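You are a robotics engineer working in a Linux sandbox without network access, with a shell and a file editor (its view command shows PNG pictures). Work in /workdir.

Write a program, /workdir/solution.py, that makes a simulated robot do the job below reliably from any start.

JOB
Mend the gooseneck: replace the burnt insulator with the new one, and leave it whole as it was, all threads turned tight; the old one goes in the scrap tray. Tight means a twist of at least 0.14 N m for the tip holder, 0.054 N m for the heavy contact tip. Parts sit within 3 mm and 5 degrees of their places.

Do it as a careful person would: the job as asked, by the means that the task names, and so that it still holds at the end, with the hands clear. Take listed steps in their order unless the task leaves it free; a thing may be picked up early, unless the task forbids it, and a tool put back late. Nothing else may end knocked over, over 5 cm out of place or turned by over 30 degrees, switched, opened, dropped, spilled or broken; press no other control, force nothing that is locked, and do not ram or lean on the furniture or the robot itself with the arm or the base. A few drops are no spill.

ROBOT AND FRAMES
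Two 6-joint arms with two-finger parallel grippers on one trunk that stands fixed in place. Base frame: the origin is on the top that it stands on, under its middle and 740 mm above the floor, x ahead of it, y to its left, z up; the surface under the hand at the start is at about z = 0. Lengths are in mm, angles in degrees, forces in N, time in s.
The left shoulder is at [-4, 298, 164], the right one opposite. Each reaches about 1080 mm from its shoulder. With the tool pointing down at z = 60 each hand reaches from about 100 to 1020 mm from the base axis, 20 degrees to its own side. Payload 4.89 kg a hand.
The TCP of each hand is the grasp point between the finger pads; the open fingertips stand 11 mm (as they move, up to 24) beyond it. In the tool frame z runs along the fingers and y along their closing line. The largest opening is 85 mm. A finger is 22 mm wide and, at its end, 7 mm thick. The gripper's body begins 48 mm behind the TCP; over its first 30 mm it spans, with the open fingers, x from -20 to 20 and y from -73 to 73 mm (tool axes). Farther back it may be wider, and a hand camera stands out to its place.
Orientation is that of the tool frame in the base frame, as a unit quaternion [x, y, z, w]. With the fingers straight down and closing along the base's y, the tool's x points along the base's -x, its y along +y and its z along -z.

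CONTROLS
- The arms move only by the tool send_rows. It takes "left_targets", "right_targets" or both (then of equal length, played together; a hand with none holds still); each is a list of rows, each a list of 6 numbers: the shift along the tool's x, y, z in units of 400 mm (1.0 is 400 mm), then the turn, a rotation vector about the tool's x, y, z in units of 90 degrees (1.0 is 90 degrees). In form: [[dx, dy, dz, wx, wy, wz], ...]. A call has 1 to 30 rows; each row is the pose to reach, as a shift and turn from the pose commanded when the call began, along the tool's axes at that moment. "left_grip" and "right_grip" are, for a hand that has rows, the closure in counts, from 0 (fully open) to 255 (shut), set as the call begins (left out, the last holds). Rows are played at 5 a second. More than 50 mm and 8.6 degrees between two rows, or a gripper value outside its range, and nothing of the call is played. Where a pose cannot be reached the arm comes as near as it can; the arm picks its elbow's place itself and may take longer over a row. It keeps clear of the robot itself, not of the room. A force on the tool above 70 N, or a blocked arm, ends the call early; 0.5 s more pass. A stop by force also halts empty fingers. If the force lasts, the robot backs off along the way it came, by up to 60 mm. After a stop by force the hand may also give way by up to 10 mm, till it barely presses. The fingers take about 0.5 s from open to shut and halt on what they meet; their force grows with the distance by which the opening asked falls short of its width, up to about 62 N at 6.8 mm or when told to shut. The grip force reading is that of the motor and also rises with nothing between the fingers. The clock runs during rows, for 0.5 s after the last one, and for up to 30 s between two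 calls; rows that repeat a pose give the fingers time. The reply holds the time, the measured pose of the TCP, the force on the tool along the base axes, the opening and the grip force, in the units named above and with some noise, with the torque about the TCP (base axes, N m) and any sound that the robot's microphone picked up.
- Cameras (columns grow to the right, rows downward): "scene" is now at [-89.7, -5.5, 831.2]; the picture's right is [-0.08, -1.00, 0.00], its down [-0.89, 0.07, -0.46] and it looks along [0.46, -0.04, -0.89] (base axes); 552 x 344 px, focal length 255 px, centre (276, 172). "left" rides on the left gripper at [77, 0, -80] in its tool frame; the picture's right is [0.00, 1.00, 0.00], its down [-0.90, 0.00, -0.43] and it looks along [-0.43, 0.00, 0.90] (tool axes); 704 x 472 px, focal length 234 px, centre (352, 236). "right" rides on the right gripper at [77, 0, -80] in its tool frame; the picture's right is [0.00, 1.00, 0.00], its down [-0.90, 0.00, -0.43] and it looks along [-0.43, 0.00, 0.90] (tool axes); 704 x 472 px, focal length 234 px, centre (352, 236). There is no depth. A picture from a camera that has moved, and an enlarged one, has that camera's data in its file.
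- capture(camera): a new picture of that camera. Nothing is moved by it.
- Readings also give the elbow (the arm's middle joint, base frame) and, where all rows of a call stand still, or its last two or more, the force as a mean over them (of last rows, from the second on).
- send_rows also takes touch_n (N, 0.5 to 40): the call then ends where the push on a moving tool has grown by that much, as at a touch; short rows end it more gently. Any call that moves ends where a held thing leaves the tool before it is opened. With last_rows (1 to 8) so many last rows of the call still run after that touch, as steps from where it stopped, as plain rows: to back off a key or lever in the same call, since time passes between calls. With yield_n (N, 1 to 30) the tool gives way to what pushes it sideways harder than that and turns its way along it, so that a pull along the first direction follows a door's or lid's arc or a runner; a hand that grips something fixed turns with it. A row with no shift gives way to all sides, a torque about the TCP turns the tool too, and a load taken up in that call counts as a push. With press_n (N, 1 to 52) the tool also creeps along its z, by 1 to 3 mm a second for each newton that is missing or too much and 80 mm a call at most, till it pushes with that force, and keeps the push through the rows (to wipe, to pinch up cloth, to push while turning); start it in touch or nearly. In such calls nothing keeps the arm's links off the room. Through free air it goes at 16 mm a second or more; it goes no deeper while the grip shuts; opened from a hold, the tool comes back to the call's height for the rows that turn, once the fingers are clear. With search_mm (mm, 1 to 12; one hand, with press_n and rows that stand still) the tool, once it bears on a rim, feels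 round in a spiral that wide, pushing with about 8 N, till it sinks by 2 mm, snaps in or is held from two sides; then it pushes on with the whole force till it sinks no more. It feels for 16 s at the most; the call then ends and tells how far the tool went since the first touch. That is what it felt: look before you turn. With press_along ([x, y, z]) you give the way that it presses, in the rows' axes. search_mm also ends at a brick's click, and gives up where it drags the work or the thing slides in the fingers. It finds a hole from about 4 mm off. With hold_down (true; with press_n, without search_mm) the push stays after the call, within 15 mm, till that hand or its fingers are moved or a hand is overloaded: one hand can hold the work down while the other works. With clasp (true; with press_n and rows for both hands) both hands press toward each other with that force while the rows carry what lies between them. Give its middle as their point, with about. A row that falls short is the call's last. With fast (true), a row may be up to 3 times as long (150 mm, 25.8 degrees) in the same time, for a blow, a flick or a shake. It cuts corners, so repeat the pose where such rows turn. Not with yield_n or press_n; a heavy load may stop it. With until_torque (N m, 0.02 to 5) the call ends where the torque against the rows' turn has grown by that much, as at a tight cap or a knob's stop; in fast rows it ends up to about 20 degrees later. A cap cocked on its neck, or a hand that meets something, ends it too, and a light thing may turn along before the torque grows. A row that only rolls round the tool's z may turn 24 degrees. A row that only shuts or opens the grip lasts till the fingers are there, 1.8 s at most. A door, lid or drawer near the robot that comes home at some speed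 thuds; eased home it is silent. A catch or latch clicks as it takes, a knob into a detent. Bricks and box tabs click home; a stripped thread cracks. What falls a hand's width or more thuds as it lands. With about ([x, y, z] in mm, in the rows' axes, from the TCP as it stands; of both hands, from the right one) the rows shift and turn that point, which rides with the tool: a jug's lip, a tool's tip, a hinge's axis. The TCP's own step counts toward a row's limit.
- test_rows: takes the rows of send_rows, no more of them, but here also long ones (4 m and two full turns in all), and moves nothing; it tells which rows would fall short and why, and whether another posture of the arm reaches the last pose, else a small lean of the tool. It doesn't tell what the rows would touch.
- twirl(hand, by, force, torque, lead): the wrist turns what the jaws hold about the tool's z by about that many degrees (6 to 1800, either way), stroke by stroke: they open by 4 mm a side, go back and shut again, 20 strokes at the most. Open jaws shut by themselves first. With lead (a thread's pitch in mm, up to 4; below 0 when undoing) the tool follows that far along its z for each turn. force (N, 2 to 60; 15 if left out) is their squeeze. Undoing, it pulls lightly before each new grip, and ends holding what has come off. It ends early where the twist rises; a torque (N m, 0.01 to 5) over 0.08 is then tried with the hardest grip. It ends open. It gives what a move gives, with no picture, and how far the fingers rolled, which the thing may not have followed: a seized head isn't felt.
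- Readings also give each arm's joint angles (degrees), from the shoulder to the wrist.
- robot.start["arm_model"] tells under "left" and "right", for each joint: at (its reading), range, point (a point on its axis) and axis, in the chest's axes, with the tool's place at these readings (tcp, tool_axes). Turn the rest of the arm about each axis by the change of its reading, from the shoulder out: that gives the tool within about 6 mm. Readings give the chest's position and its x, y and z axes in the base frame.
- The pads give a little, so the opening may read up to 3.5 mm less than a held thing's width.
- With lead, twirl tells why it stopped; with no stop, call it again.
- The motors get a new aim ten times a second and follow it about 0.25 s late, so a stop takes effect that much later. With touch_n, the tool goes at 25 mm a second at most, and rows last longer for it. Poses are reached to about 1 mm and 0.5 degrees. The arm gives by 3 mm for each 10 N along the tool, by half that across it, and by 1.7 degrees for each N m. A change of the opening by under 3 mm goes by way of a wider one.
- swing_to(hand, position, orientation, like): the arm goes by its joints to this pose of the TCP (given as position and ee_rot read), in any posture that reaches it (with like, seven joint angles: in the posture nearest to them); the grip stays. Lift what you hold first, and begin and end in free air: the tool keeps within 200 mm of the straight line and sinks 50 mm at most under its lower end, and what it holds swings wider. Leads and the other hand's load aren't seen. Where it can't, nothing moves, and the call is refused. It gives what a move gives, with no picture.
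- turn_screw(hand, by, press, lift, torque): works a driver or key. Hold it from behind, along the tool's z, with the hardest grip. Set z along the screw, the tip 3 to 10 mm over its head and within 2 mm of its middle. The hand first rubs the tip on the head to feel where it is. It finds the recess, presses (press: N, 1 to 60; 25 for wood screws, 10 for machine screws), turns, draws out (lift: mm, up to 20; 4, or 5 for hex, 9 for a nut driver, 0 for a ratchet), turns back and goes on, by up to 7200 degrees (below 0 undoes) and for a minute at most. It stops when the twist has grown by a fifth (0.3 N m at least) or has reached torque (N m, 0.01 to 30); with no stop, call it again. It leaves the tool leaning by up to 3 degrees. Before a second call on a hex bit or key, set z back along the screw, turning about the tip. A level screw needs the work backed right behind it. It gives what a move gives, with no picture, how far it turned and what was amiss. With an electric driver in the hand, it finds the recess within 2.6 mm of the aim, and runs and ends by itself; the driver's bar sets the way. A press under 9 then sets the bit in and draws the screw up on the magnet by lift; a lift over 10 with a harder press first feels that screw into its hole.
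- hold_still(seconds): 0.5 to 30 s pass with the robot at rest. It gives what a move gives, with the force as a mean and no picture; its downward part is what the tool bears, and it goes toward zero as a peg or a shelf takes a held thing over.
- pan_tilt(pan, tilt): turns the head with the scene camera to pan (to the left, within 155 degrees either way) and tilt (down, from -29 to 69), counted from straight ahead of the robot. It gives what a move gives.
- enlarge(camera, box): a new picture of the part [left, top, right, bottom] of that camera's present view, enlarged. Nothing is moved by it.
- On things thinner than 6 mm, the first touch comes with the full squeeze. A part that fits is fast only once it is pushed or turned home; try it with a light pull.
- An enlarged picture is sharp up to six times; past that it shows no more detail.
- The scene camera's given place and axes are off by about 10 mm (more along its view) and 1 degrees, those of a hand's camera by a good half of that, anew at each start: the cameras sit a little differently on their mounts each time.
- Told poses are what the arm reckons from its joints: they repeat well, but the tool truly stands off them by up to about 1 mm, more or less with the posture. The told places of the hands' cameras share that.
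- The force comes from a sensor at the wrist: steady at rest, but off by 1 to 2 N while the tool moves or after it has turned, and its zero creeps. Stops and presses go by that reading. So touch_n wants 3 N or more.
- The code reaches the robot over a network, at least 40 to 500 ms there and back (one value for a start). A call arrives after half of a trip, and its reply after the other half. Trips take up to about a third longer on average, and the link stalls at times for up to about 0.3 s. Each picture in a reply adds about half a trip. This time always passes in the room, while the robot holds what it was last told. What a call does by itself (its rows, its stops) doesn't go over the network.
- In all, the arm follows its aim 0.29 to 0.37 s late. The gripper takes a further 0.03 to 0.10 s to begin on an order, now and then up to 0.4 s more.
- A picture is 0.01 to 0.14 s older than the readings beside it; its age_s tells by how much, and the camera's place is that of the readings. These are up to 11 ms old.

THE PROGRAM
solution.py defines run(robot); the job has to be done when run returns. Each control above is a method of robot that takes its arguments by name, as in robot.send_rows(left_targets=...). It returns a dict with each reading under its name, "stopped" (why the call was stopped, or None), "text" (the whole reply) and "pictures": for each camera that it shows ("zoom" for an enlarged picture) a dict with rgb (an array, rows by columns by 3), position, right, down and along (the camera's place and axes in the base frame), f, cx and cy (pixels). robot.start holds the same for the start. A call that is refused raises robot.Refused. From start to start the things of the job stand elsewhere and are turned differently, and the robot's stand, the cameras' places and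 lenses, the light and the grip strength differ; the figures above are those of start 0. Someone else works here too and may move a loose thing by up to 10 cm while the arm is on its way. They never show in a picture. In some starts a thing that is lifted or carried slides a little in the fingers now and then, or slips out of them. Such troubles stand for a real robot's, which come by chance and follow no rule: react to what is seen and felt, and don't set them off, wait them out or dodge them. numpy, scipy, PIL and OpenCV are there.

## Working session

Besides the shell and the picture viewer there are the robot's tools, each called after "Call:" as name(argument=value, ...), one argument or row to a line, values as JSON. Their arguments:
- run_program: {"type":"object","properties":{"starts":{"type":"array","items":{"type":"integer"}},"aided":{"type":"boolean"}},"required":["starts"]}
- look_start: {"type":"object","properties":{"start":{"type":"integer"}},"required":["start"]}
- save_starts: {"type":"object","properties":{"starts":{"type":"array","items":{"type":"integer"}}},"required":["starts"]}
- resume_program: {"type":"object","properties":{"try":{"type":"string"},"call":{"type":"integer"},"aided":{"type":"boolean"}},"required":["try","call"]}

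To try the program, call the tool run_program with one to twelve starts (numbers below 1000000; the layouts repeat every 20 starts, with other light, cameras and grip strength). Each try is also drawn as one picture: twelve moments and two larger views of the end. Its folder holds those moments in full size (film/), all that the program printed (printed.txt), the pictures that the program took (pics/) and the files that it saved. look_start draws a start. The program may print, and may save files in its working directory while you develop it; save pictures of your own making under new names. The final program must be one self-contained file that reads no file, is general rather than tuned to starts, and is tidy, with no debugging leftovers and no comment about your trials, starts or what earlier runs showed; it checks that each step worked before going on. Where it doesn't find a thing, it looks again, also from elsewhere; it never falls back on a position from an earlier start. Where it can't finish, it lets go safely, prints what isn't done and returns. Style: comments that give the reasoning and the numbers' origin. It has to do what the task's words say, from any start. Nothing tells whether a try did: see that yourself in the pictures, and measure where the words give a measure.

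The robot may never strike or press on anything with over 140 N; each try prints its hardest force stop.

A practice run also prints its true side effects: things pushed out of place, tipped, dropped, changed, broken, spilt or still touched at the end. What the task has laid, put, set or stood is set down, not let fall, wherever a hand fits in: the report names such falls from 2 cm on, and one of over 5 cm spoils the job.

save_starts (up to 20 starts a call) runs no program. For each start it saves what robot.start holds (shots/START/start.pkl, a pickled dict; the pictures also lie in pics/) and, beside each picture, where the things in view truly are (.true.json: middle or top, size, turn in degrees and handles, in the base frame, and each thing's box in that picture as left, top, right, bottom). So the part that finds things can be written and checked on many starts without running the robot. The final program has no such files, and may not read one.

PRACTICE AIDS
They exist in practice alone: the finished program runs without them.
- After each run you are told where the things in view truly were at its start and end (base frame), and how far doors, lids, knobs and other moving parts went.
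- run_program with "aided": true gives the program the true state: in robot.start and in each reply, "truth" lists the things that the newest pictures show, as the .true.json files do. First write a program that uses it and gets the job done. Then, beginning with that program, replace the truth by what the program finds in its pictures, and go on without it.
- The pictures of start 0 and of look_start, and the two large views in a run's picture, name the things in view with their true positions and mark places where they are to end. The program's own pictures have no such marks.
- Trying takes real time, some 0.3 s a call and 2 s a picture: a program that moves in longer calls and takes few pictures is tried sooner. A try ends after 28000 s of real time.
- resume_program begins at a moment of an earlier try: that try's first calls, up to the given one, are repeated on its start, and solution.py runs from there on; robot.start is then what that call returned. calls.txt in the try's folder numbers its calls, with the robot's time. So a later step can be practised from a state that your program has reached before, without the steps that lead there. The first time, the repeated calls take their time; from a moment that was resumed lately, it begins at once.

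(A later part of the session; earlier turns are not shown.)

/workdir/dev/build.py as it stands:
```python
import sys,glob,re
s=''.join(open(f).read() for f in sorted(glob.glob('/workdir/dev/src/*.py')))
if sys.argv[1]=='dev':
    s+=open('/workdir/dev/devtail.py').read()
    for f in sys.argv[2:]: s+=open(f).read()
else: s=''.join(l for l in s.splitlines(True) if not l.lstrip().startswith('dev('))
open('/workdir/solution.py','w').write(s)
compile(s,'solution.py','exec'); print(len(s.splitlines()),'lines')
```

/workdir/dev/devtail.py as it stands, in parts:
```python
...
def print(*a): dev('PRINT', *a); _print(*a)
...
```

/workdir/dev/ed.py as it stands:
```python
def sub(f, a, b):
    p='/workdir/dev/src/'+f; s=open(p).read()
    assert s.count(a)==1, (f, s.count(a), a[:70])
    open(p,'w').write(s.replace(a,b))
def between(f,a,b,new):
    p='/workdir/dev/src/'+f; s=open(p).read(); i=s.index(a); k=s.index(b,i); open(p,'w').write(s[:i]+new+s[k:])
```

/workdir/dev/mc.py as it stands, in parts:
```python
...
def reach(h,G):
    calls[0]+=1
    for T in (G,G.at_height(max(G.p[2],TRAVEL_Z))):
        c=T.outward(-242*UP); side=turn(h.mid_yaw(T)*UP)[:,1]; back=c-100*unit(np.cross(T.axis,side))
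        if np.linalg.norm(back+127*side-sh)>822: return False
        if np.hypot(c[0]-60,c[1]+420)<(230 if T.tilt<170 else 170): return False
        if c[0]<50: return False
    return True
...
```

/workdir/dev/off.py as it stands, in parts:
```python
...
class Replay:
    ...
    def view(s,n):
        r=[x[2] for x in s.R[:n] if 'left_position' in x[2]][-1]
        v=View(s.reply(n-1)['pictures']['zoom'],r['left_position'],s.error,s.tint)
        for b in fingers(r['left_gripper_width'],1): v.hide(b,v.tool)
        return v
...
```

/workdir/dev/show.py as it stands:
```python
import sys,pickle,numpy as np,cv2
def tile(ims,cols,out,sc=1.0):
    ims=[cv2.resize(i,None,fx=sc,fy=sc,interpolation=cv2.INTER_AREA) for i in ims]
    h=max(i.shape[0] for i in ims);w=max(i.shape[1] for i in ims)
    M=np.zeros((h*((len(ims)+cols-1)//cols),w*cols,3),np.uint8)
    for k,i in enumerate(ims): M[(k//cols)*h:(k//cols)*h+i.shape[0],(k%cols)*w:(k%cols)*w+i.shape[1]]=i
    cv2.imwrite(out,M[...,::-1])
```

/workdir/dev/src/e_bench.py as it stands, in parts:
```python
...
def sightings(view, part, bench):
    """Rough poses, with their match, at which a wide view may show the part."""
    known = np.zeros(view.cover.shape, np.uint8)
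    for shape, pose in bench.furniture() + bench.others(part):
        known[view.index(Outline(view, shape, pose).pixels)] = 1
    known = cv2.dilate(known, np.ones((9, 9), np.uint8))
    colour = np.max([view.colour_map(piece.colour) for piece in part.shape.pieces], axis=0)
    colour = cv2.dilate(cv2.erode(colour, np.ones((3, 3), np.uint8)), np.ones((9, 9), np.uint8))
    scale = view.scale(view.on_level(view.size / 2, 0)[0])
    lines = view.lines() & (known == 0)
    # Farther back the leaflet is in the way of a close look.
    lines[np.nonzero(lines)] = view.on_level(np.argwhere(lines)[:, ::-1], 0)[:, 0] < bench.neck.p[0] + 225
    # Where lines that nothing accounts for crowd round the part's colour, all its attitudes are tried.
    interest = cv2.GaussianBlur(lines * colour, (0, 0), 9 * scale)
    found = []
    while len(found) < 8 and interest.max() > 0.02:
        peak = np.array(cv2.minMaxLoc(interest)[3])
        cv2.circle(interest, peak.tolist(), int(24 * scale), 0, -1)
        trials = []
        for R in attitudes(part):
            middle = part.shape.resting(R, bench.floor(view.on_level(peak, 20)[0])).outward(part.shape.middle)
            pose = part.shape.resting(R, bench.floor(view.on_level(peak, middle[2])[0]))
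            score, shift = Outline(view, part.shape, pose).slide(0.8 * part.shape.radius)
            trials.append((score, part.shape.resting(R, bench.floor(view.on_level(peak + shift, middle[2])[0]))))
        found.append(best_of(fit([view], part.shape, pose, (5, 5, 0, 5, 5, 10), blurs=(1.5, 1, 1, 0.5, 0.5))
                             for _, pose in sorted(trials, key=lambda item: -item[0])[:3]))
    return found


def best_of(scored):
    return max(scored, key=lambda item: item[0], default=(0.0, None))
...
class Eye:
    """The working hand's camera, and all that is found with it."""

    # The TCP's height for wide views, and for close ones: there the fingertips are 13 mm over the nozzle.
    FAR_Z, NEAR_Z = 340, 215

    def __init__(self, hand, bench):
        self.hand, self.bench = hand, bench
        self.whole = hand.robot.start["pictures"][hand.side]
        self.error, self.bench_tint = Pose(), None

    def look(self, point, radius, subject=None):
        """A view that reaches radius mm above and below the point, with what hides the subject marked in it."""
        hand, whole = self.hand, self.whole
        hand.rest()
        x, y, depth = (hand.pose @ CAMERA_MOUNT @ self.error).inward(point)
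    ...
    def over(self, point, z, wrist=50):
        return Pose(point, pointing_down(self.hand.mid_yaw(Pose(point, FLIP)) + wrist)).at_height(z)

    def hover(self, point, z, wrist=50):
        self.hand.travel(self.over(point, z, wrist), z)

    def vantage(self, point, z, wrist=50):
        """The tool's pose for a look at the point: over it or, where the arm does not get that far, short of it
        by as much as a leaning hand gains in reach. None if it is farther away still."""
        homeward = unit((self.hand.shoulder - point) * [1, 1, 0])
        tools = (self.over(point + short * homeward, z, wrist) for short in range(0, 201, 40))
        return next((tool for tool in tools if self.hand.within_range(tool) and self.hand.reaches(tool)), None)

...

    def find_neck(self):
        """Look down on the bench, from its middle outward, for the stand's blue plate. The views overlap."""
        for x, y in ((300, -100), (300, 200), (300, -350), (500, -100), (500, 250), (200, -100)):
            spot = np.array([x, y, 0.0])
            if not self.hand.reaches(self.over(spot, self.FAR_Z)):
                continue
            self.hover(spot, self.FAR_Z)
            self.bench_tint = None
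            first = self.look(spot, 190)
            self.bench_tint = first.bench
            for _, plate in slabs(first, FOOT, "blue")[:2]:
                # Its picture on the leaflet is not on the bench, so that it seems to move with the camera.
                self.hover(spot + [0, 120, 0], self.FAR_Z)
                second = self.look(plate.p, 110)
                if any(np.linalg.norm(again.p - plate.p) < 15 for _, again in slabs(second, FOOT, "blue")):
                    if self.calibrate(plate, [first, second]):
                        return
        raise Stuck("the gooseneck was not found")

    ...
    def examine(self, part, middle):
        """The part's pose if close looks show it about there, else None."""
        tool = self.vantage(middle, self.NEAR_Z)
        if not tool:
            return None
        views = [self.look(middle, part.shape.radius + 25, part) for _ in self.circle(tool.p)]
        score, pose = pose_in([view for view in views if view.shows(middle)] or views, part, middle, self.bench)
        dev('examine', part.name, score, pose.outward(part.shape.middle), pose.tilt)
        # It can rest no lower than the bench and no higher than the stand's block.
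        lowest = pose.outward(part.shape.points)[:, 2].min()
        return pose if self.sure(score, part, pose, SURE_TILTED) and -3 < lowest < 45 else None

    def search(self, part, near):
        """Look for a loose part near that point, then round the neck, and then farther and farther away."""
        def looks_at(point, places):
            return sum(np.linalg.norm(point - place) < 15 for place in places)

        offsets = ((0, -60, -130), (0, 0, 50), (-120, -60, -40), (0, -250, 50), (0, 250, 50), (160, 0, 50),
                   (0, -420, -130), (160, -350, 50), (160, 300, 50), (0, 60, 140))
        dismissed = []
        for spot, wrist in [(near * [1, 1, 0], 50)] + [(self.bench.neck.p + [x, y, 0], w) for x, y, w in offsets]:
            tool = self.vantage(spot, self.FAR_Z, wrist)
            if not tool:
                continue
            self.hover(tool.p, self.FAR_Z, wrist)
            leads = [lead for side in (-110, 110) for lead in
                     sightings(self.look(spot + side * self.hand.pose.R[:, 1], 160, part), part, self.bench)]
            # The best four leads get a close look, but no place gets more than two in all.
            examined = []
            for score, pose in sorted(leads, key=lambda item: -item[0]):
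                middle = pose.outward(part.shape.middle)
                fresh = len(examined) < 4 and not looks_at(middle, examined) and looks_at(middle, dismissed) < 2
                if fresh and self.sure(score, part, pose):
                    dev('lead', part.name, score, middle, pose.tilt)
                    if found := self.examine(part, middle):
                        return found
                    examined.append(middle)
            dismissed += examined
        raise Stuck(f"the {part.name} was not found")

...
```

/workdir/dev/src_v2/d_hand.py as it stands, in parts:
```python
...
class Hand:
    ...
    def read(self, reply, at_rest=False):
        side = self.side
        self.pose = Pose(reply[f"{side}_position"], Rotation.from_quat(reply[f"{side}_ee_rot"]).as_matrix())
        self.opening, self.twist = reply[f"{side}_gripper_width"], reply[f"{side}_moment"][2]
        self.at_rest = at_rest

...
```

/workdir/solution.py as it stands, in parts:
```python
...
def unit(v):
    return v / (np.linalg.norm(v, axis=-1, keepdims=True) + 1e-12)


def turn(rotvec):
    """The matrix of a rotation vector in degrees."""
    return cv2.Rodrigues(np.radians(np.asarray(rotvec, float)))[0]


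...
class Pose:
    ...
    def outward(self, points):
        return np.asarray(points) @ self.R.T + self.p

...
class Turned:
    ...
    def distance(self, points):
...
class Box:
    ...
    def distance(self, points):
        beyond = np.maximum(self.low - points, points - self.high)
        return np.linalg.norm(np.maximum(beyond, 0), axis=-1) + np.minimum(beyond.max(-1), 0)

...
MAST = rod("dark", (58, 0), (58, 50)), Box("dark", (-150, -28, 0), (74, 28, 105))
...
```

```bash
cd /workdir && python dev/build.py final; grep -n -B4 -m2 "out of reach" runs/030_start87/log.txt | cut -c1-200;  grep -n -B8 -m2 "out of reach" runs/030_start81/log.txt | cut -c1-200; cat > /tmp/u.py <<'E'
exec(open('/workdir/dev/off.py').read())
for run in ('030_start87','030_start81'):
    r=Replay(run)
    n=[i for i,x in enumerate(r.R) if x[0]=='send_rows' and any('out of reach' in k for k in x[2])][0]
    for i in range(n-10,n+3):
        k,kw,x=r.R[i]; print(i+1,k,x.get('left_position'),x.get('left_joint angles'),len(kw.get('left_targets',[])),[(y[:150],x[y]) for y in x if 'fall short' in y or 'out of reach' in y])
E
python /tmp/u.py | cut -c1-450
```

```text
1699 lines
53-[231 377s] on_neck new insulator 0.12 [ 0.48 -1.27  0.82] 2.58   T[340.0, -1273.0, -727.0] 100
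54-[234 385s] flat red 0.68 [300.59  88.95   0.  ]
55-[235 385s] flat dark 0.89 [ 325.41 -199.62    0.  ]
56-[256 432s] lead new insulator 0.57 [  7.68 -37.83  12.9 ] 95.71   T[340.0, -1273.0, -727.0] 100
57:[259 446s] PRINT Setback: left hand out of reach, approached as far as the arm can
--
59-[270 467s] on_neck new insulator 0.12 [ 0.4  -1.14  0.27] 2.37   T[340.0, -1273.0, -727.0] 100
60-[273 474s] flat red 0.70 [300.52  89.64   0.  ]
61-[274 474s] flat dark 0.89 [ 325.46 -199.72    0.  ]
62-[279 479s] lead new insulator 0.60 [30.5  39.49 12.9 ] 92.06   T[340.0, -1273.0, -727.0] 100
63:[281 489s] PRINT Setback: left hand out of reach, approached as far as the arm can
91-[460 828s] examine new insulator 0.51 [356.09 313.44  -7.22] 97.30   T[648.0, -698.0, -724.0] 0
92-[460 828s] lead new insulator 0.71 [338.15 274.46  12.9 ] 102.96   T[648.0, -698.0, -724.0] 0
93-[471 849s] examine new insulator 0.48 [338.62 286.84 -11.56] 96.52   T[648.0, -698.0, -724.0] 0
94-[471 849s] lead new insulator 0.69 [362.92 348.15  12.9 ] 98.84   T[648.0, -698.0, -724.0] 0
95-[483 872s] examine new insulator 0.54 [362.51 348.29 -10.19] 99.95   T[648.0, -698.0, -724.0] 0
96-[483 872s] lead new insulator 0.69 [301.95 283.09  12.9 ] 97.85   T[648.0, -698.0, -724.0] 0
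97-[494 893s] examine new insulator 0.53 [293.26 278.   -10.03] 99.18   T[648.0, -698.0, -724.0] 0
98-[500 904s] lead new insulator 0.76 [-21.09 -29.64  12.9 ] 98.62   T[648.0, -698.0, -724.0] 0
99:[505 916s] PRINT Setback: left hand out of reach, approached as far as the arm can
--
103-[518 941s] flat red 0.71 [301.32  90.34   0.  ]
104-[519 941s] flat dark 0.94 [ 287.37 -205.76    0.  ]
105-[524 947s] lead new insulator 0.62 [ 2.82 27.07 12.9 ] 102.78   T[648.0, -698.0, -724.0] 0
106-[536 966s] examine new insulator 0.33 [ 1.92 42.67 38.89] 110.43   T[648.0, -698.0, -724.0] 0
107-[536 966s] lead new insulator 0.60 [290.48 278.15  12.9 ] 104.30   T[648.0, -698.0, -724.0] 0
108-[539 972s] drift [-0.62  0.88  1.7 ] [-0.34 -0.02 -0.12]
109-[549 992s] examine new insulator 0.43 [301.18 282.37  10.48] 101.82   T[648.0, -698.0, -724.0] 0
110-[549 992s] lead new insulator 0.52 [23.96 10.46 12.9 ] 101.38   T[648.0, -698.0, -724.0] 0
111:[555 1004s] PRINT Setback: left hand out of reach, approached as far as the arm can
249 hold_still [300.3, -50.0, 340.8] [48.3, 2.5, 0.0, 88.3, 90.9, 90.1, 49.9] 0 []
250 enlarge None None 0 []
251 enlarge None None 0 []
252 test_rows None None 5 []
253 send_rows [180.3, -109.6, 340.6] [62.9, 4.8, 0.0, 85.9, 90.4, 89.9, -40.1] 14 []
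254 hold_still [180.5, -109.6, 340.8] [62.8, 4.8, 0.0, 85.9, 90.4, 89.9, -40.0] 0 []
255 enlarge None None 0 []
256 enlarge None None 0 []
257 test_rows None None 4 [('left hand would fall short', "row 3, 4 (row 3: the arm would meet the robot's body; short by 34.0 mm and 12.0 degrees; no clear posture reaches the last pose from here; it does with the tool turned by [-26.0, 15.0, 0.0] degrees about the base axes)")]
258 test_rows None None 4 []
259 send_rows [15.5, 1.0, 217.5] [77.6, -9.7, 0.0, 118.0, 108.2, 90.1, 126.9] 20 [('left hand out of reach, approached as far as the arm can', "row 20 (row 20: the arm would meet the robot's body; short by 4.0 mm and 2.0 degrees)")]
260 hold_still [15.6, 0.9, 217.5] [77.6, -9.7, 0.0, 118.0, 108.1, 90.0, 126.8] 0 []
261 send_rows [15.6, 0.9, 217.5] [77.6, -9.7, 0.0, 118.0, 108.1, 90.1, 126.8] 1 []
495 test_rows None None 8 []
496 send_rows [301.7, 282.2, 244.0] [0.8, -35.7, 0.0, 129.1, 93.6, 89.9, -99.9] 1 []
497 send_rows [301.0, 9.5, 340.2] [43.4, -4.7, 0.0, 95.5, 90.8, 90.2, 140.1] 25 []
498 hold_still [301.0, 9.8, 340.1] [43.3, -4.8, 0.0, 95.6, 90.9, 90.1, 140.0] 0 []
499 enlarge None None 0 []
500 enlarge None None 0 []
501 test_rows None None 6 [('left hand would fall short', "row 4, 5, 6 (row 4: the arm would meet the robot's body; short by 8.0 mm and 3.0 degrees; no clear posture reaches the last pose from here; it does with the tool turned by [29.0, 6.0, 0.0] degrees about the base axes)")]
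502 test_rows None None 6 [('left hand would fall short', "row 4, 5, 6 (row 4: the arm would meet the robot's body; short by 4.0 mm and 1.0 degrees; no clear posture reaches the last pose from here)")]
503 test_rows None None 6 [('left hand would fall short', "row 5, 6 (row 5: the arm would meet the robot's body; short by 22.0 mm and 8.0 degrees; no clear posture reaches the last pose from here)")]
504 test_rows None None 6 []
505 send_rows [27.9, 80.6, 225.2] [72.5, -23.6, 0.0, 126.4, 103.3, 90.3, 129.4] 8 [('left hand out of reach, approached as far as the arm can', "row 8 (row 8: the arm would meet the robot's body; short by 30.0 mm and 4.0 degrees)")]
506 hold_still [28.1, 80.6, 225.1] [72.4, -23.6, 0.0, 126.4, 103.3, 90.2, 129.4] 0 []
507 send_rows [28.1, 80.6, 225.1] [72.4, -23.6, 0.0, 126.4, 103.3, 90.2, 129.4] 1 []
```

```bash
cd /workdir && cat > /tmp/p.py <<'E'
exec(open('/workdir/dev/ed.py').read())
f='e_bench.py'
between(f,"    def vantage(self","    def find_neck",'''    def vantage(self, point, z, wrists):
        """Where to hover for looks at the point: over it or, where the arm does not get that far, short of it
        by as much as a leaning hand gains in reach. None if there is no such place."""
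        homeward = unit((self.hand.shoulder - point) * [1, 1, 0])
        for place in point + np.arange(0, 201, 40)[:, None] * homeward:
            tools = [self.over(place, z, wrist) for wrist in wrists]
            if all(map(self.hand.within_range, tools)) and all(map(self.hand.reaches, tools)):
                return tools[0]
        return None

    def circle(self, point):
        """Stop over the point with the camera on three sides of it in turn."""
        self.hover(point, self.NEAR_Z, self.SIDES[0])
        for roll in (0, *np.diff(self.SIDES)):
            self.hand.roll(roll)
            yield

''')
sub(f,"""    FAR_Z, NEAR_Z = 340, 215
""","""    FAR_Z, NEAR_Z = 340, 215
    # The wrist's angles for views from three sides.
    SIDES = 130, 15, -100
""")
sub(f,"self.vantage(middle, self.NEAR_Z)","self.vantage(middle, self.NEAR_Z, self.SIDES)")
sub(f,"self.vantage(spot, self.FAR_Z, wrist)","self.vantage(spot, self.FAR_Z, [wrist])")
sub(f,"""                             for _, pose in sorted(trials, key=lambda item: -item[0])[:3]))
    return found
""","""                             for _, pose in sorted(trials, key=lambda item: -item[0])[:3]))
    # The screws in the mast's foot look much like the round parts.
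    return [(score, pose) for score, pose in found
            if all(piece.distance(pose.outward(part.shape.middle)) > 0 for piece in MAST)]
""")
E
python /tmp/p.py; python dev/build.py final; python dev/lint.py; awk 'length>120' solution.py; cat > /tmp/u.py <<'E'
exec(open('/workdir/dev/off.py').read())
for p in ([7.68,-37.83,12.9],[30.5,39.49,12.9],[-21,-29,12.9],[90,0,12.9],[40,70,5]): print([round(float(x.distance(np.array(p,float))),1) for x in MAST])
r=Replay('030_start87'); cv2.imwrite('/tmp/m.png',np.hstack([r.view(255).rgb,r.view(256).rgb])[...,::-1])
E
python /tmp/u.py
```

```text
1706 lines
never used __matmul__
[-13.2, 9.8]
[-8.2, 11.5]
[-13.2, 1.0]
[32.0, 16.0]
[22.6, 42.0]
```

View /tmp/m.png

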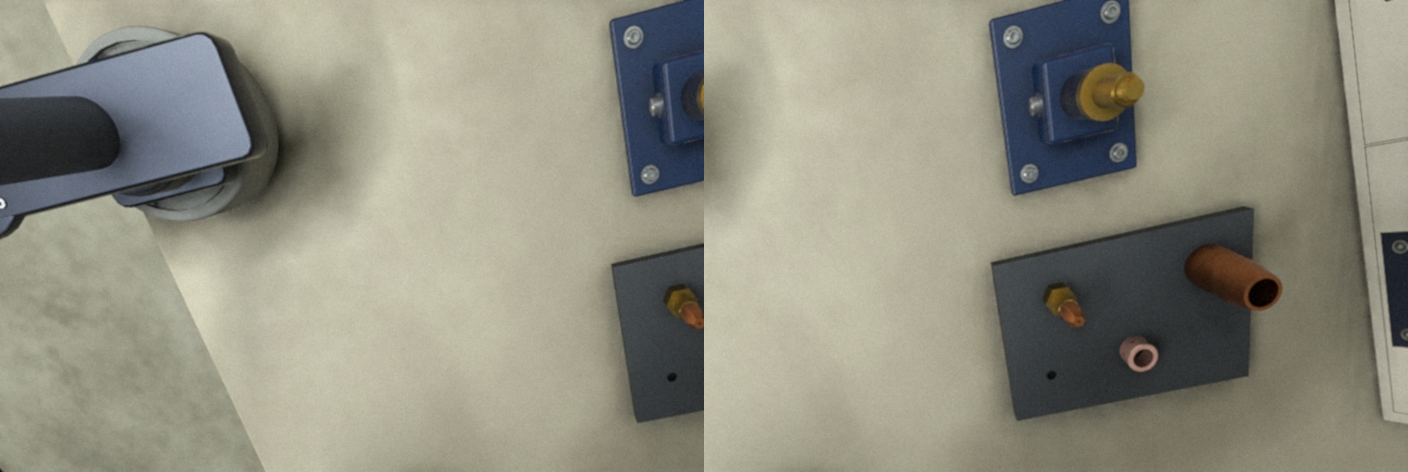

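```bash
cd /workdir && cat > /tmp/p.py <<'E'
exec(open('/workdir/dev/ed.py').read())
f='e_bench.py'
sub(f,"    # The screws in the mast's foot look much like the round parts.\n","    # The round, grey foot of the robot's own mast looks much like a part.\n")
sub(f,"part.shape.middle)) > 0 for piece in MAST","part.shape.middle)) > 5 for piece in MAST")
E
python /tmp/p.py; python dev/build.py final; python dev/lint.py; awk 'length>120' solution.py; grep -n "dev(\|truth\|open(\|pickle" solution.py; python -c "import ast;ast.parse(open('solution.py').read())"; cp solution.py dev/final_v3.py; rm -rf dev/src_v3; cp -r dev/src dev/src_v3; md5sum solution.py
```

```text
1706 lines
never used __matmul__
58f0b261deb5d22b36a18ba60b5b0641  solution.py
```

Call:
run_program(
  starts=[200,201,202,203,204,205,206,207,208,209,210,211],
)

```text
start 200: the program ran to its end; ended at 609 s after 410 calls; force stops 0; side effects: none; picture: runs/031_start200/film.png
truly, at the start (base frame, mm): new insulator middle [387.0, -167.0, 16.0], turned -149.0 degrees; nozzle seat ring middle [300.0, -100.0, 101.0], turned -90.0 degrees; heavy contact tip middle [300.0, -100.0, 159.0], turned -90.0 degrees; long nozzle middle [300.0, -100.0, 142.0], turned -90.0 degrees; burnt insulator middle [300.0, -100.0, 101.0], turned -90.0 degrees; neck scrap top [300.0, 40.0, 4.0], turned -90.0 degrees; leaflet middle [593.0, -201.0, 133.0], turned -98.0 degrees; knurled nut middle [500.0, 195.0, 8.0], turned -90.0 degrees; rubber spacer middle [445.0, 195.0, 6.0], turned -90.0 degrees
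truly, at the end (base frame, mm): new insulator middle [300.0, -100.0, 101.0], turned 170.0 degrees; nozzle seat ring middle [300.0, -100.0, 101.0], turned -103.0 degrees; heavy contact tip middle [300.0, -100.0, 159.0], turned 23.0 degrees; long nozzle middle [300.0, -100.0, 142.0], turned -91.0 degrees; burnt insulator middle [301.0, 40.0, 20.0], turned -90.0 degrees; neck scrap top [300.0, 40.0, 4.0], turned -90.0 degrees; scrap tray middle [300.0, 40.0, 13.0], turned -90.0 degrees; parts board middle [325.0, -250.0, 7.0], turned -90.0 degrees; leaflet middle [593.0, -201.0, 133.0], turned -98.0 degrees
The gooseneck is mended and the burnt insulator is in the scrap tray.

start 201: the program ran to its end; ended at 644 s after 454 calls; force stops 0; side effects: none; picture: runs/031_start201/film.png
truly, at the start (base frame, mm): new insulator middle [234.0, -246.0, 29.0], turned 125.0 degrees; nozzle seat ring middle [300.0, -50.0, 101.0], turned -90.0 degrees; heavy contact tip middle [300.0, -50.0, 159.0], turned -90.0 degrees; long nozzle middle [300.0, -50.0, 142.0], turned -90.0 degrees; burnt insulator middle [300.0, -50.0, 101.0], turned -90.0 degrees; neck scrap top [300.0, 90.0, 4.0], turned -90.0 degrees; leaflet middle [584.0, -35.0, 133.0], turned -82.0 degrees; parts board middle [286.0, -205.0, 7.0], turned -90.0 degrees; scrap tray middle [300.0, 90.0, 13.0], turned -90.0 degrees
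truly, at the end (base frame, mm): new insulator middle [300.0, -50.0, 101.0], turned 138.0 degrees; nozzle seat ring middle [300.0, -50.0, 101.0], turned -131.0 degrees; heavy contact tip middle [300.0, -50.0, 159.0], turned 26.0 degrees; long nozzle middle [300.0, -50.0, 142.0], turned -87.0 degrees; burnt insulator middle [300.0, 89.0, 20.0], turned -90.0 degrees; neck scrap top [300.0, 90.0, 4.0], turned -90.0 degrees; scrap tray middle [300.0, 90.0, 13.0], turned -90.0 degrees; parts board middle [286.0, -205.0, 7.0], turned -90.0 degrees; leaflet middle [584.0, -35.0, 133.0], turned -82.0 degrees
Setback: stopped in row 4 (left hand): the held thing left the tool; the commanded pose is now the measured one
The gooseneck is mended and the burnt insulator is in the scrap tray.

start 202: the program ran to its end; ended at 606 s after 436 calls; force stops 0; side effects: none; picture: runs/031_start202/film.png
truly, at the start (base frame, mm): new insulator middle [262.0, -64.0, 26.0], turned -1.0 degrees; nozzle seat ring middle [250.0, -100.0, 101.0], turned -90.0 degrees; long nozzle middle [250.0, -100.0, 142.0], turned -90.0 degrees; burnt insulator middle [250.0, -100.0, 101.0], turned -90.0 degrees; neck scrap top [250.0, 40.0, 4.0], turned -90.0 degrees; leaflet middle [493.0, -140.0, 133.0], turned -92.0 degrees
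truly, at the end (base frame, mm): new insulator middle [250.0, -100.0, 101.0], turned 80.0 degrees; nozzle seat ring middle [249.0, -100.0, 101.0], turned -94.0 degrees; heavy contact tip middle [250.0, -100.0, 159.0], turned 17.0 degrees; long nozzle middle [251.0, -100.0, 142.0], turned -69.0 degrees; burnt insulator middle [250.0, 40.0, 20.0], turned -79.0 degrees; neck scrap top [250.0, 40.0, 4.0], turned -90.0 degrees; leaflet middle [493.0, -140.0, 133.0], turned -92.0 degrees; scrap tray middle [250.0, 40.0, 13.0], turned -90.0 degrees; parts board middle [275.0, -250.0, 7.0], turned -90.0 degrees
Setback: the nozzle has slipped out of the fingers
The gooseneck is mended and the burnt insulator is in the scrap tray.

start 203: the program ran to its end; ended at 624 s after 408 calls; force stops 0; side effects: none; picture: runs/031_start203/film.png
truly, at the start (base frame, mm): new insulator middle [244.0, -8.0, 16.0], turned 122.0 degrees; nozzle seat ring middle [300.0, -50.0, 101.0], turned -90.0 degrees; long nozzle middle [300.0, -50.0, 142.0], turned -90.0 degrees; burnt insulator middle [300.0, -50.0, 101.0], turned -90.0 degrees; neck scrap top [300.0, 90.0, 4.0], turned -90.0 degrees; leaflet middle [583.0, -94.0, 133.0], turned -82.0 degrees; knurled nut middle [500.0, 245.0, 8.0], turned -90.0 degrees; knurled nut middle [500.0, 300.0, 8.0], turned -90.0 degrees; rubber spacer middle [445.0, 245.0, 6.0], turned -90.0 degrees; rubber spacer middle [445.0, 300.0, 6.0], turned -90.0 degrees; knurled nut middle [500.0, 355.0, 8.0], turned -90.0 degrees; parts board middle [325.0, -200.0, 7.0], turned -90.0 degrees; rubber spacer middle [445.0, 355.0, 6.0], turned -90.0 degrees; knurled nut middle [500.0, 410.0, 8.0], turned -90.0 degrees;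 rubber spacer middle [445.0, 410.0, 6.0], turned -90.0 degrees; fan guard middle [315.0, 325.0, 9.0], turned -90.0 degrees
truly, at the end (base frame, mm): new insulator middle [300.0, -50.0, 101.0], turned 124.0 degrees; nozzle seat ring middle [300.0, -50.0, 101.0], turned -99.0 degrees; heavy contact tip middle [300.0, -50.0, 159.0], turned 25.0 degrees; long nozzle middle [301.0, -50.0, 142.0], turned -88.0 degrees; burnt insulator middle [300.0, 89.0, 20.0], turned -90.0 degrees; neck scrap top [300.0, 90.0, 4.0], turned -90.0 degrees; scrap tray middle [300.0, 90.0, 13.0], turned -90.0 degrees; parts board middle [325.0, -200.0, 7.0], turned -90.0 degrees; leaflet middle [583.0, -94.0, 133.0], turned -82.0 degrees
The gooseneck is mended and the burnt insulator is in the scrap tray.

start 204: the program ran to its end; ended at 753 s after 418 calls; force stops 0; side effects: none; picture: runs/031_start204/film.png
truly, at the start (base frame, mm): new insulator middle [147.0, -195.0, 16.0], turned -27.0 degrees; nozzle seat ring middle [250.0, -150.0, 101.0], turned -90.0 degrees; long nozzle middle [250.0, -150.0, 142.0], turned -90.0 degrees; burnt insulator middle [250.0, -150.0, 101.0], turned -90.0 degrees; neck scrap top [250.0, -10.0, 4.0], turned -90.0 degrees; leaflet middle [502.0, -114.0, 133.0], turned -90.0 degrees; knurled nut middle [450.0, 145.0, 8.0], turned -90.0 degrees
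truly, at the end (base frame, mm): new insulator middle [250.0, -150.0, 101.0], turned -19.0 degrees; nozzle seat ring middle [250.0, -151.0, 101.0], turned -88.0 degrees; heavy contact tip middle [250.0, -150.0, 159.0], turned 14.0 degrees; long nozzle middle [251.0, -150.0, 142.0], turned -80.0 degrees; burnt insulator middle [250.0, -10.0, 20.0], turned -79.0 degrees; neck scrap top [250.0, -10.0, 4.0], turned -90.0 degrees; leaflet middle [502.0, -114.0, 133.0], turned -90.0 degrees; scrap tray middle [250.0, -10.0, 13.0], turned -90.0 degrees; parts board middle [275.0, -300.0, 7.0], turned -90.0 degrees
The gooseneck is mended and the burnt insulator is in the scrap tray.

start 205: the program ran to its end; ended at 595 s after 416 calls; force stops 0; side effects: none; picture: runs/031_start205/film.png
truly, at the start (base frame, mm): new insulator middle [303.0, -9.0, 24.0], turned -96.0 degrees; nozzle seat ring middle [300.0, -50.0, 101.0], turned -90.0 degrees; heavy contact tip middle [300.0, -50.0, 159.0], turned -90.0 degrees; long nozzle middle [300.0, -50.0, 142.0], turned -90.0 degrees; burnt insulator middle [300.0, -50.0, 101.0], turned -90.0 degrees; neck scrap top [300.0, 90.0, 4.0], turned -90.0 degrees; leaflet middle [553.0, -163.0, 133.0], turned -92.0 degrees; rubber spacer middle [445.0, 245.0, 6.0], turned -90.0 degrees
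truly, at the end (base frame, mm): new insulator middle [300.0, -50.0, 101.0], turned -178.0 degrees; nozzle seat ring middle [300.0, -51.0, 101.0], turned -100.0 degrees; heavy contact tip middle [300.0, -50.0, 159.0], turned 24.0 degrees; long nozzle middle [300.0, -50.0, 142.0], turned -89.0 degrees; burnt insulator middle [304.0, 88.0, 20.0], turned -90.0 degrees; neck scrap top [300.0, 90.0, 4.0], turned -90.0 degrees; scrap tray middle [300.0, 90.0, 13.0], turned -90.0 degrees; parts board middle [325.0, -200.0, 7.0], turned -90.0 degrees; leaflet middle [553.0, -163.0, 133.0], turned -92.0 degrees
The gooseneck is mended and the burnt insulator is in the scrap tray.

start 206: the program ran to its end; ended at 660 s after 449 calls; force stops 0; side effects: none; picture: runs/031_start206/film.png
truly, at the start (base frame, mm): new insulator middle [306.0, -97.0, 24.0], turned 145.0 degrees; nozzle seat ring middle [300.0, -50.0, 101.0], turned -90.0 degrees; long nozzle middle [300.0, -50.0, 142.0], turned -90.0 degrees; burnt insulator middle [300.0, -50.0, 101.0], turned -90.0 degrees; neck scrap top [300.0, 90.0, 4.0], turned -90.0 degrees; leaflet middle [584.0, -94.0, 133.0], turned -101.0 degrees; knurled nut middle [500.0, 245.0, 8.0], turned -90.0 degrees; rubber spacer middle [445.0, 245.0, 6.0], turned -90.0 degrees; knurled nut middle [500.0, 300.0, 8.0], turned -90.0 degrees; rubber spacer middle [445.0, 300.0, 6.0], turned -90.0 degrees; knurled nut middle [500.0, 355.0, 8.0], turned -90.0 degrees; parts board middle [325.0, -200.0, 7.0], turned -90.0 degrees; rubber spacer middle [445.0, 355.0, 6.0], turned -90.0 degrees; scrap tray middle [300.0, 90.0, 13.0], turned -90.0 degrees; knurled nut middle [500.0, 410.0, 8.0], turned -90.0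 degrees
truly, at the end (base frame, mm): new insulator middle [300.0, -50.0, 101.0], turned 64.0 degrees; nozzle seat ring middle [301.0, -50.0, 101.0], turned -105.0 degrees; heavy contact tip middle [300.0, -50.0, 159.0], turned 26.0 degrees; long nozzle middle [300.0, -50.0, 142.0], turned -80.0 degrees; burnt insulator middle [300.0, 90.0, 20.0], turned -66.0 degrees; neck scrap top [300.0, 90.0, 4.0], turned -90.0 degrees; scrap tray middle [300.0, 90.0, 13.0], turned -90.0 degrees; parts board middle [325.0, -200.0, 7.0], turned -90.0 degrees; leaflet middle [584.0, -94.0, 133.0], turned -101.0 degrees
Setback: the fingers have lost the tip holder
The gooseneck is mended and the burnt insulator is in the scrap tray.

start 207: the program ran to its end; ended at 896 s after 607 calls; force stops 0; side effects: none; picture: runs/031_start207/film.png
truly, at the start (base frame, mm): new insulator middle [291.0, -97.0, 24.0], turned -74.0 degrees; nozzle seat ring middle [300.0, -50.0, 101.0], turned -90.0 degrees; heavy contact tip middle [300.0, -50.0, 159.0], turned -90.0 degrees; long nozzle middle [300.0, -50.0, 142.0], turned -90.0 degrees; burnt insulator middle [300.0, -50.0, 101.0], turned -90.0 degrees; neck scrap top [300.0, 90.0, 4.0], turned -90.0 degrees; leaflet middle [567.0, -98.0, 133.0], turned -78.0 degrees; knurled nut middle [500.0, 245.0, 8.0], turned -90.0 degrees; rubber spacer middle [445.0, 245.0, 6.0], turned -90.0 degrees; scrap tray middle [300.0, 90.0, 13.0], turned -90.0 degrees
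truly, at the end (base frame, mm): new insulator middle [300.0, -50.0, 101.0], turned -147.0 degrees; nozzle seat ring middle [301.0, -50.0, 101.0], turned -100.0 degrees; heavy contact tip middle [300.0, -50.0, 159.0], turned -32.0 degrees; long nozzle middle [301.0, -50.0, 142.0], turned -85.0 degrees; burnt insulator middle [300.0, 89.0, 20.0], turned -90.0 degrees; neck scrap top [300.0, 90.0, 4.0], turned -90.0 degrees; scrap tray middle [300.0, 90.0, 13.0], turned -90.0 degrees; parts board middle [325.0, -200.0, 7.0], turned -90.0 degrees; leaflet middle [567.0, -98.0, 133.0], turned -78.0 degrees
Setback: the nozzle has slipped out of the fingers
Setback: stopped in row 10 (left hand): the held thing left the tool; the commanded pose is now the measured one
Setback: the gas diffuser is not where it was
The gooseneck is mended and the burnt insulator is in the scrap tray.

start 208: the program ran to its end; ended at 611 s after 410 calls; force stops 0; side effects: none; picture: runs/031_start208/film.png
truly, at the start (base frame, mm): new insulator middle [242.0, -62.0, 26.0], turned -97.0 degrees; long nozzle middle [250.0, -100.0, 142.0], turned -90.0 degrees; burnt insulator middle [250.0, -100.0, 101.0], turned -90.0 degrees; neck scrap top [250.0, 40.0, 4.0], turned -90.0 degrees; leaflet middle [546.0, -131.0, 133.0], turned -91.0 degrees; knurled nut middle [450.0, 195.0, 8.0], turned -90.0 degrees; rubber spacer middle [395.0, 195.0, 6.0], turned -90.0 degrees; knurled nut middle [450.0, 250.0, 8.0], turned -90.0 degrees; rubber spacer middle [395.0, 250.0, 6.0], turned -90.0 degrees
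truly, at the end (base frame, mm): new insulator middle [250.0, -100.0, 101.0], turned 169.0 degrees; nozzle seat ring middle [251.0, -101.0, 101.0], turned -96.0 degrees; heavy contact tip middle [250.0, -100.0, 159.0], turned 17.0 degrees; long nozzle middle [251.0, -100.0, 142.0], turned -76.0 degrees; burnt insulator middle [250.0, 39.0, 20.0], turned -79.0 degrees; neck scrap top [250.0, 40.0, 4.0], turned -90.0 degrees; scrap tray middle [250.0, 40.0, 13.0], turned -90.0 degrees; parts board middle [275.0, -250.0, 7.0], turned -90.0 degrees; leaflet middle [546.0, -131.0, 133.0], turned -91.0 degrees
The gooseneck is mended and the burnt insulator is in the scrap tray.

start 209: the program ran to its end; ended at 774 s after 455 calls; force stops 0; side effects: none; picture: runs/031_start209/film.png
truly, at the start (base frame, mm): new insulator middle [373.0, -135.0, 16.0], turned -157.0 degrees; nozzle seat ring middle [300.0, -150.0, 101.0], turned -90.0 degrees; heavy contact tip middle [300.0, -150.0, 159.0], turned -90.0 degrees; long nozzle middle [300.0, -150.0, 142.0], turned -90.0 degrees; burnt insulator middle [300.0, -150.0, 101.0], turned -90.0 degrees; neck scrap top [300.0, -10.0, 4.0], turned -90.0 degrees; leaflet middle [613.0, -173.0, 133.0], turned -94.0 degrees
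truly, at the end (base frame, mm): new insulator middle [300.0, -150.0, 101.0], turned -137.0 degrees; nozzle seat ring middle [300.0, -150.0, 101.0], turned -106.0 degrees; heavy contact tip middle [300.0, -150.0, 159.0], turned 20.0 degrees; long nozzle middle [301.0, -150.0, 142.0], turned -82.0 degrees; burnt insulator middle [300.0, -10.0, 20.0], turned -90.0 degrees; neck scrap top [300.0, -10.0, 4.0], turned -90.0 degrees; scrap tray middle [300.0, -10.0, 13.0], turned -90.0 degrees; parts board middle [325.0, -300.0, 7.0], turned -90.0 degrees; leaflet middle [613.0, -173.0, 133.0], turned -94.0 degrees
Setback: the fingers have lost the tip holder
The gooseneck is mended and the burnt insulator is in the scrap tray.

start 210: the program ran to its end; ended at 738 s after 406 calls; force stops 0; side effects: none; picture: runs/031_start210/film.png
truly, at the start (base frame, mm): new insulator middle [318.0, -98.0, 16.0], turned 41.0 degrees; nozzle seat ring middle [250.0, -100.0, 101.0], turned -90.0 degrees; long nozzle middle [250.0, -100.0, 142.0], turned -90.0 degrees; burnt insulator middle [250.0, -100.0, 101.0], turned -90.0 degrees; neck scrap top [250.0, 40.0, 4.0], turned -90.0 degrees; leaflet middle [540.0, -229.0, 133.0], turned -85.0 degrees
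truly, at the end (base frame, mm): new insulator middle [250.0, -100.0, 101.0], turned 72.0 degrees; nozzle seat ring middle [250.0, -100.0, 101.0], turned 175.0 degrees; heavy contact tip middle [250.0, -100.0, 159.0], turned 18.0 degrees; long nozzle middle [250.0, -100.0, 142.0], turned -76.0 degrees; burnt insulator middle [249.0, 40.0, 20.0], turned -79.0 degrees; neck scrap top [250.0, 40.0, 4.0], turned -90.0 degrees; scrap tray middle [250.0, 40.0, 13.0], turned -90.0 degrees; parts board middle [275.0, -250.0, 7.0], turned -90.0 degrees; leaflet middle [540.0, -229.0, 133.0], turned -85.0 degrees
The gooseneck is mended and the burnt insulator is in the scrap tray.

start 211: the program ran to its end; ended at 600 s after 405 calls; force stops 0; side effects: none; picture: runs/031_start211/film.png
truly, at the start (base frame, mm): new insulator middle [285.0, -58.0, 27.0], turned 41.0 degrees; nozzle seat ring middle [300.0, -100.0, 101.0], turned -90.0 degrees; heavy contact tip middle [300.0, -100.0, 159.0], turned -90.0 degrees; long nozzle middle [300.0, -100.0, 142.0], turned -90.0 degrees; burnt insulator middle [300.0, -100.0, 101.0], turned -90.0 degrees; neck scrap top [300.0, 40.0, 4.0], turned -90.0 degrees; leaflet middle [588.0, -101.0, 133.0], turned -88.0 degrees
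truly, at the end (base frame, mm): new insulator middle [300.0, -100.0, 101.0], turned 124.0 degrees; nozzle seat ring middle [300.0, -100.0, 101.0], turned -102.0 degrees; heavy contact tip middle [300.0, -100.0, 159.0], turned 22.0 degrees; long nozzle middle [300.0, -100.0, 142.0], turned -92.0 degrees; burnt insulator middle [300.0, 39.0, 20.0], turned -90.0 degrees; neck scrap top [300.0, 40.0, 4.0], turned -90.0 degrees; scrap tray middle [300.0, 40.0, 13.0], turned -90.0 degrees; parts board middle [325.0, -250.0, 7.0], turned -90.0 degrees; leaflet middle [588.0, -101.0, 133.0], turned -88.0 degrees
The gooseneck is mended and the burnt insulator is in the scrap tray.
```

```bash
cd /workdir; ls runs/031_start206 | head; head -5 runs/031_start206/calls.txt; sed -n 95,150p runs/031_start206/calls.txt | cut -c1-160; grep -l "lost the tip holder" runs/*/printed.txt
```

```text
calls.txt
film
film.png
pics
printed.txt
solution.py
1 3.0 s send_rows
2 3.0 s test_rows
3 5.4 s send_rows
4 6.5 s hold_still
5 6.6 s enlarge
95 125.5 s send_rows
96 130.8 s send_rows
97 132.4 s send_rows
98 133.3 s send_rows
99 134.4 s hold_still
100 134.5 s enlarge
101 138.3 s send_rows
102 139.4 s send_rows
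103 140.5 s hold_still
104 140.6 s enlarge
105 142.2 s send_rows
106 143.3 s send_rows
107 144.2 s send_rows
108 145.2 s send_rows
109 148.1 s send_rows
110 149.3 s send_rows
111 150.2 s send_rows
112 151.8 s send_rows
113 154.7 s send_rows
114 155.9 s send_rows
115 158.8 s send_rows
116 159.8 s send_rows
117 160.7 s send_rows
118 162.3 s send_rows
119 165.2 s send_rows
120 166.4 s send_rows
121 169.3 s send_rows
122 170.3 s send_rows
123 171.2 s send_rows
124 172.8 s send_rows
125 175.7 s send_rows
126 176.9 s send_rows
127 179.8 s send_rows
128 180.8 s send_rows
129 181.7 s send_rows
130 183.3 s send_rows
131 186.2 s send_rows
132 187.4 s send_rows
133 190.3 s send_rows
134 191.3 s send_rows
135 193.0 s send_rows
136 195.0 s send_rows
137 195.9 s send_rows
138 196.5 s test_rows
139 198.9 s send_rows
140 200.0 s hold_still
141 200.1 s enlarge
142 202.2 s send_rows
143 203.2 s hold_still
144 203.4 s enlarge
145 207.2 s send_rows
146 208.8 s send_rows
147 209.9 s send_rows
148 211.1 s send_rows
149 212.8 s send_rows
150 214.2 s send_rows
runs/031_start206/printed.txt
runs/031_start209/printed.txt
```

View /workdir/runs/031_start207/film.png

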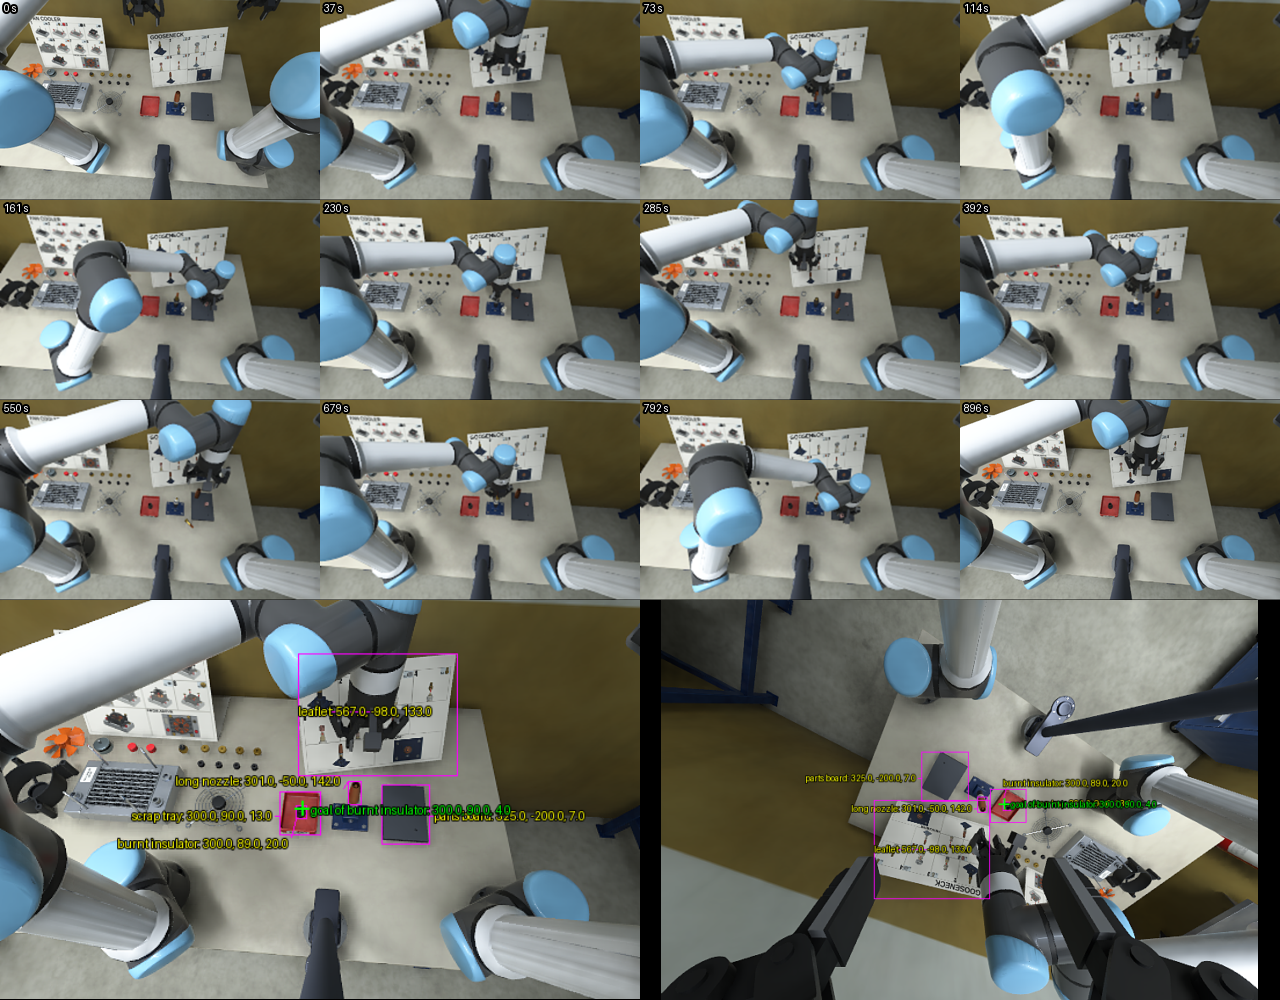

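```bash
cd /workdir && for s in 206 209 205; do echo == $s; awk 'NR>=270 && NR<=385 {printf "%s:%s%.1f ", $1, substr($4,1,1), $2-p} {p=$2}' runs/031_start$s/calls.txt; echo; done
```

```text
== 206
270:s1.3 271:h1.1 272:e0.2 273:s3.7 274:s1.2 275:h1.0 276:e0.2 277:s1.3 278:s1.1 279:s1.8 280:s1.7 281:s2.6 282:s1.3 283:h1.1 284:e0.1 285:s1.5 286:s1.2 287:s0.9 288:s1.7 289:s4.0 290:s1.1 291:s3.0 292:s1.1 293:h1.1 294:s1.2 295:s1.5 296:s1.2 297:s1.3 298:s5.4 299:h1.1 300:e0.1 301:s5.0 302:h1.2 303:e0.1 304:s7.4 305:s1.3 306:s1.0 307:h1.1 308:e0.1 309:s3.7 310:s1.1 311:h1.1 312:e0.1 313:s1.4 314:s1.2 315:s0.9 316:s1.0 317:s2.9 318:s1.0 319:s1.7 320:s1.9 321:s1.0 322:s0.9 323:s1.4 324:h1.1 325:e0.1 326:s2.0 327:s1.1 328:s1.1 329:s1.9 330:s3.9 331:s1.8 332:s3.0 333:s1.1 334:s4.0 335:s1.1 336:s3.0 337:s1.1 338:s4.0 339:s1.5 340:s3.0 341:s1.1 342:s4.0 343:s1.1 344:s3.0 345:s1.1 346:s2.3 347:s2.4 348:s2.4 349:s2.3 350:s1.5 351:s1.2 352:s1.1 353:s0.9 354:s1.0 355:s0.9 356:s1.2 357:s1.1 358:s1.2 359:s1.9 360:h1.1 361:e0.1 362:s5.1 363:h1.1 364:e0.1 365:s2.6 366:h1.1 367:e0.1 368:s2.4 369:s1.2 370:s0.9 371:s1.7 372:s1.2 373:s0.9 374:s1.1 375:s1.0 376:s0.9 377:s1.0 378:s0.9 379:s1.6 380:s1.1 381:t0.7 382:s2.2 383:s1.1 384:s1.5 385:h1.1 
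== 209
270:s1.5 271:h1.3 272:e0.4 273:s4.1 274:s1.4 275:h1.3 276:e0.4 277:s1.7 278:s1.3 279:s1.9 280:s2.0 281:s2.7 282:s1.6 283:h1.5 284:e0.4 285:s1.8 286:s1.4 287:s1.3 288:s2.0 289:s4.2 290:s1.3 291:s3.3 292:s1.4 293:h1.3 294:s1.3 295:s1.8 296:s1.5 297:s1.5 298:s5.5 299:h1.3 300:e0.3 301:s5.4 302:h1.4 303:e0.3 304:s8.4 305:s1.6 306:s1.1 307:h1.4 308:e0.4 309:s4.0 310:s1.4 311:h1.3 312:e0.4 313:s1.8 314:s1.3 315:s1.1 316:s1.2 317:s3.1 318:s1.3 319:s1.9 320:s2.2 321:s1.2 322:s1.1 323:s1.6 324:h1.3 325:e0.4 326:s2.3 327:s1.4 328:s1.4 329:s1.9 330:s4.1 331:s1.4 332:s3.1 333:s1.4 334:s4.1 335:s1.4 336:s3.2 337:s1.3 338:s4.2 339:s1.3 340:s3.1 341:s1.4 342:s4.1 343:s1.4 344:s3.1 345:s1.4 346:s2.5 347:s2.6 348:s2.6 349:s2.5 350:s1.8 351:s1.3 352:s1.4 353:s1.1 354:s1.1 355:s1.2 356:s1.3 357:s1.3 358:s1.3 359:s2.2 360:h1.3 361:e0.4 362:s5.3 363:h1.3 364:e0.5 365:s3.3 366:h1.3 367:e0.4 368:s2.8 369:s1.3 370:s1.3 371:s1.7 372:s1.3 373:s1.2 374:s1.3 375:s1.2 376:s1.2 377:s1.2 378:s1.4 379:s1.3 380:t0.8 381:s2.4 382:s1.3 383:s1.8 384:h1.4 385:e0.3 
== 205
270:h1.1 271:e0.2 272:t0.6 273:s2.2 274:s1.1 275:s1.3 276:h1.1 277:e0.2 278:s3.6 279:s1.2 280:h1.1 281:e0.1 282:s1.6 283:s1.1 284:s1.7 285:s1.7 286:s2.5 287:s1.4 288:h1.1 289:e0.2 290:s1.9 291:s1.2 292:s0.9 293:s1.6 294:s3.9 295:s1.2 296:s2.9 297:s1.1 298:s3.9 299:s1.1 300:s2.9 301:s1.2 302:s3.9 303:s1.5 304:s3.1 305:s1.2 306:s3.9 307:s1.5 308:s3.0 309:s1.1 310:s2.3 311:s2.4 312:s2.3 313:s2.3 314:s1.6 315:s1.1 316:s1.1 317:s0.9 318:s0.9 319:s0.9 320:s1.0 321:s1.1 322:s1.1 323:s1.1 324:s1.9 325:h1.2 326:e0.1 327:s4.9 328:h1.1 329:e0.2 330:s2.8 331:h1.1 332:e0.2 333:s2.5 334:s1.1 335:s0.9 336:s1.6 337:s1.1 338:s0.9 339:s1.1 340:s0.9 341:s0.9 342:s0.9 343:s1.0 344:s0.9 345:s0.9 346:s1.1 347:s1.2 348:t0.6 349:s2.2 350:s1.3 351:s1.6 352:h1.1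 353:e0.1 354:s2.1 355:s1.1 356:h1.1 357:e0.2 358:s1.5 359:s1.1 360:s1.7 361:s1.7 362:s1.7 363:s0.9 364:h1.2 365:e0.1 366:s2.0 367:s1.1 368:s0.9 369:s6.0 370:s1.1 371:s1.1 372:s1.1 373:s3.5 374:h1.2 375:e0.1 376:s4.9 377:h1.1 378:e0.2 379:t1.2 380:s2.1 381:s1.1 382:s1.3 383:h1.2 384:e0.1 385:s3.6 
```

```bash
cd /workdir && python dev/build.py dev
```

```text
1757 lines
```

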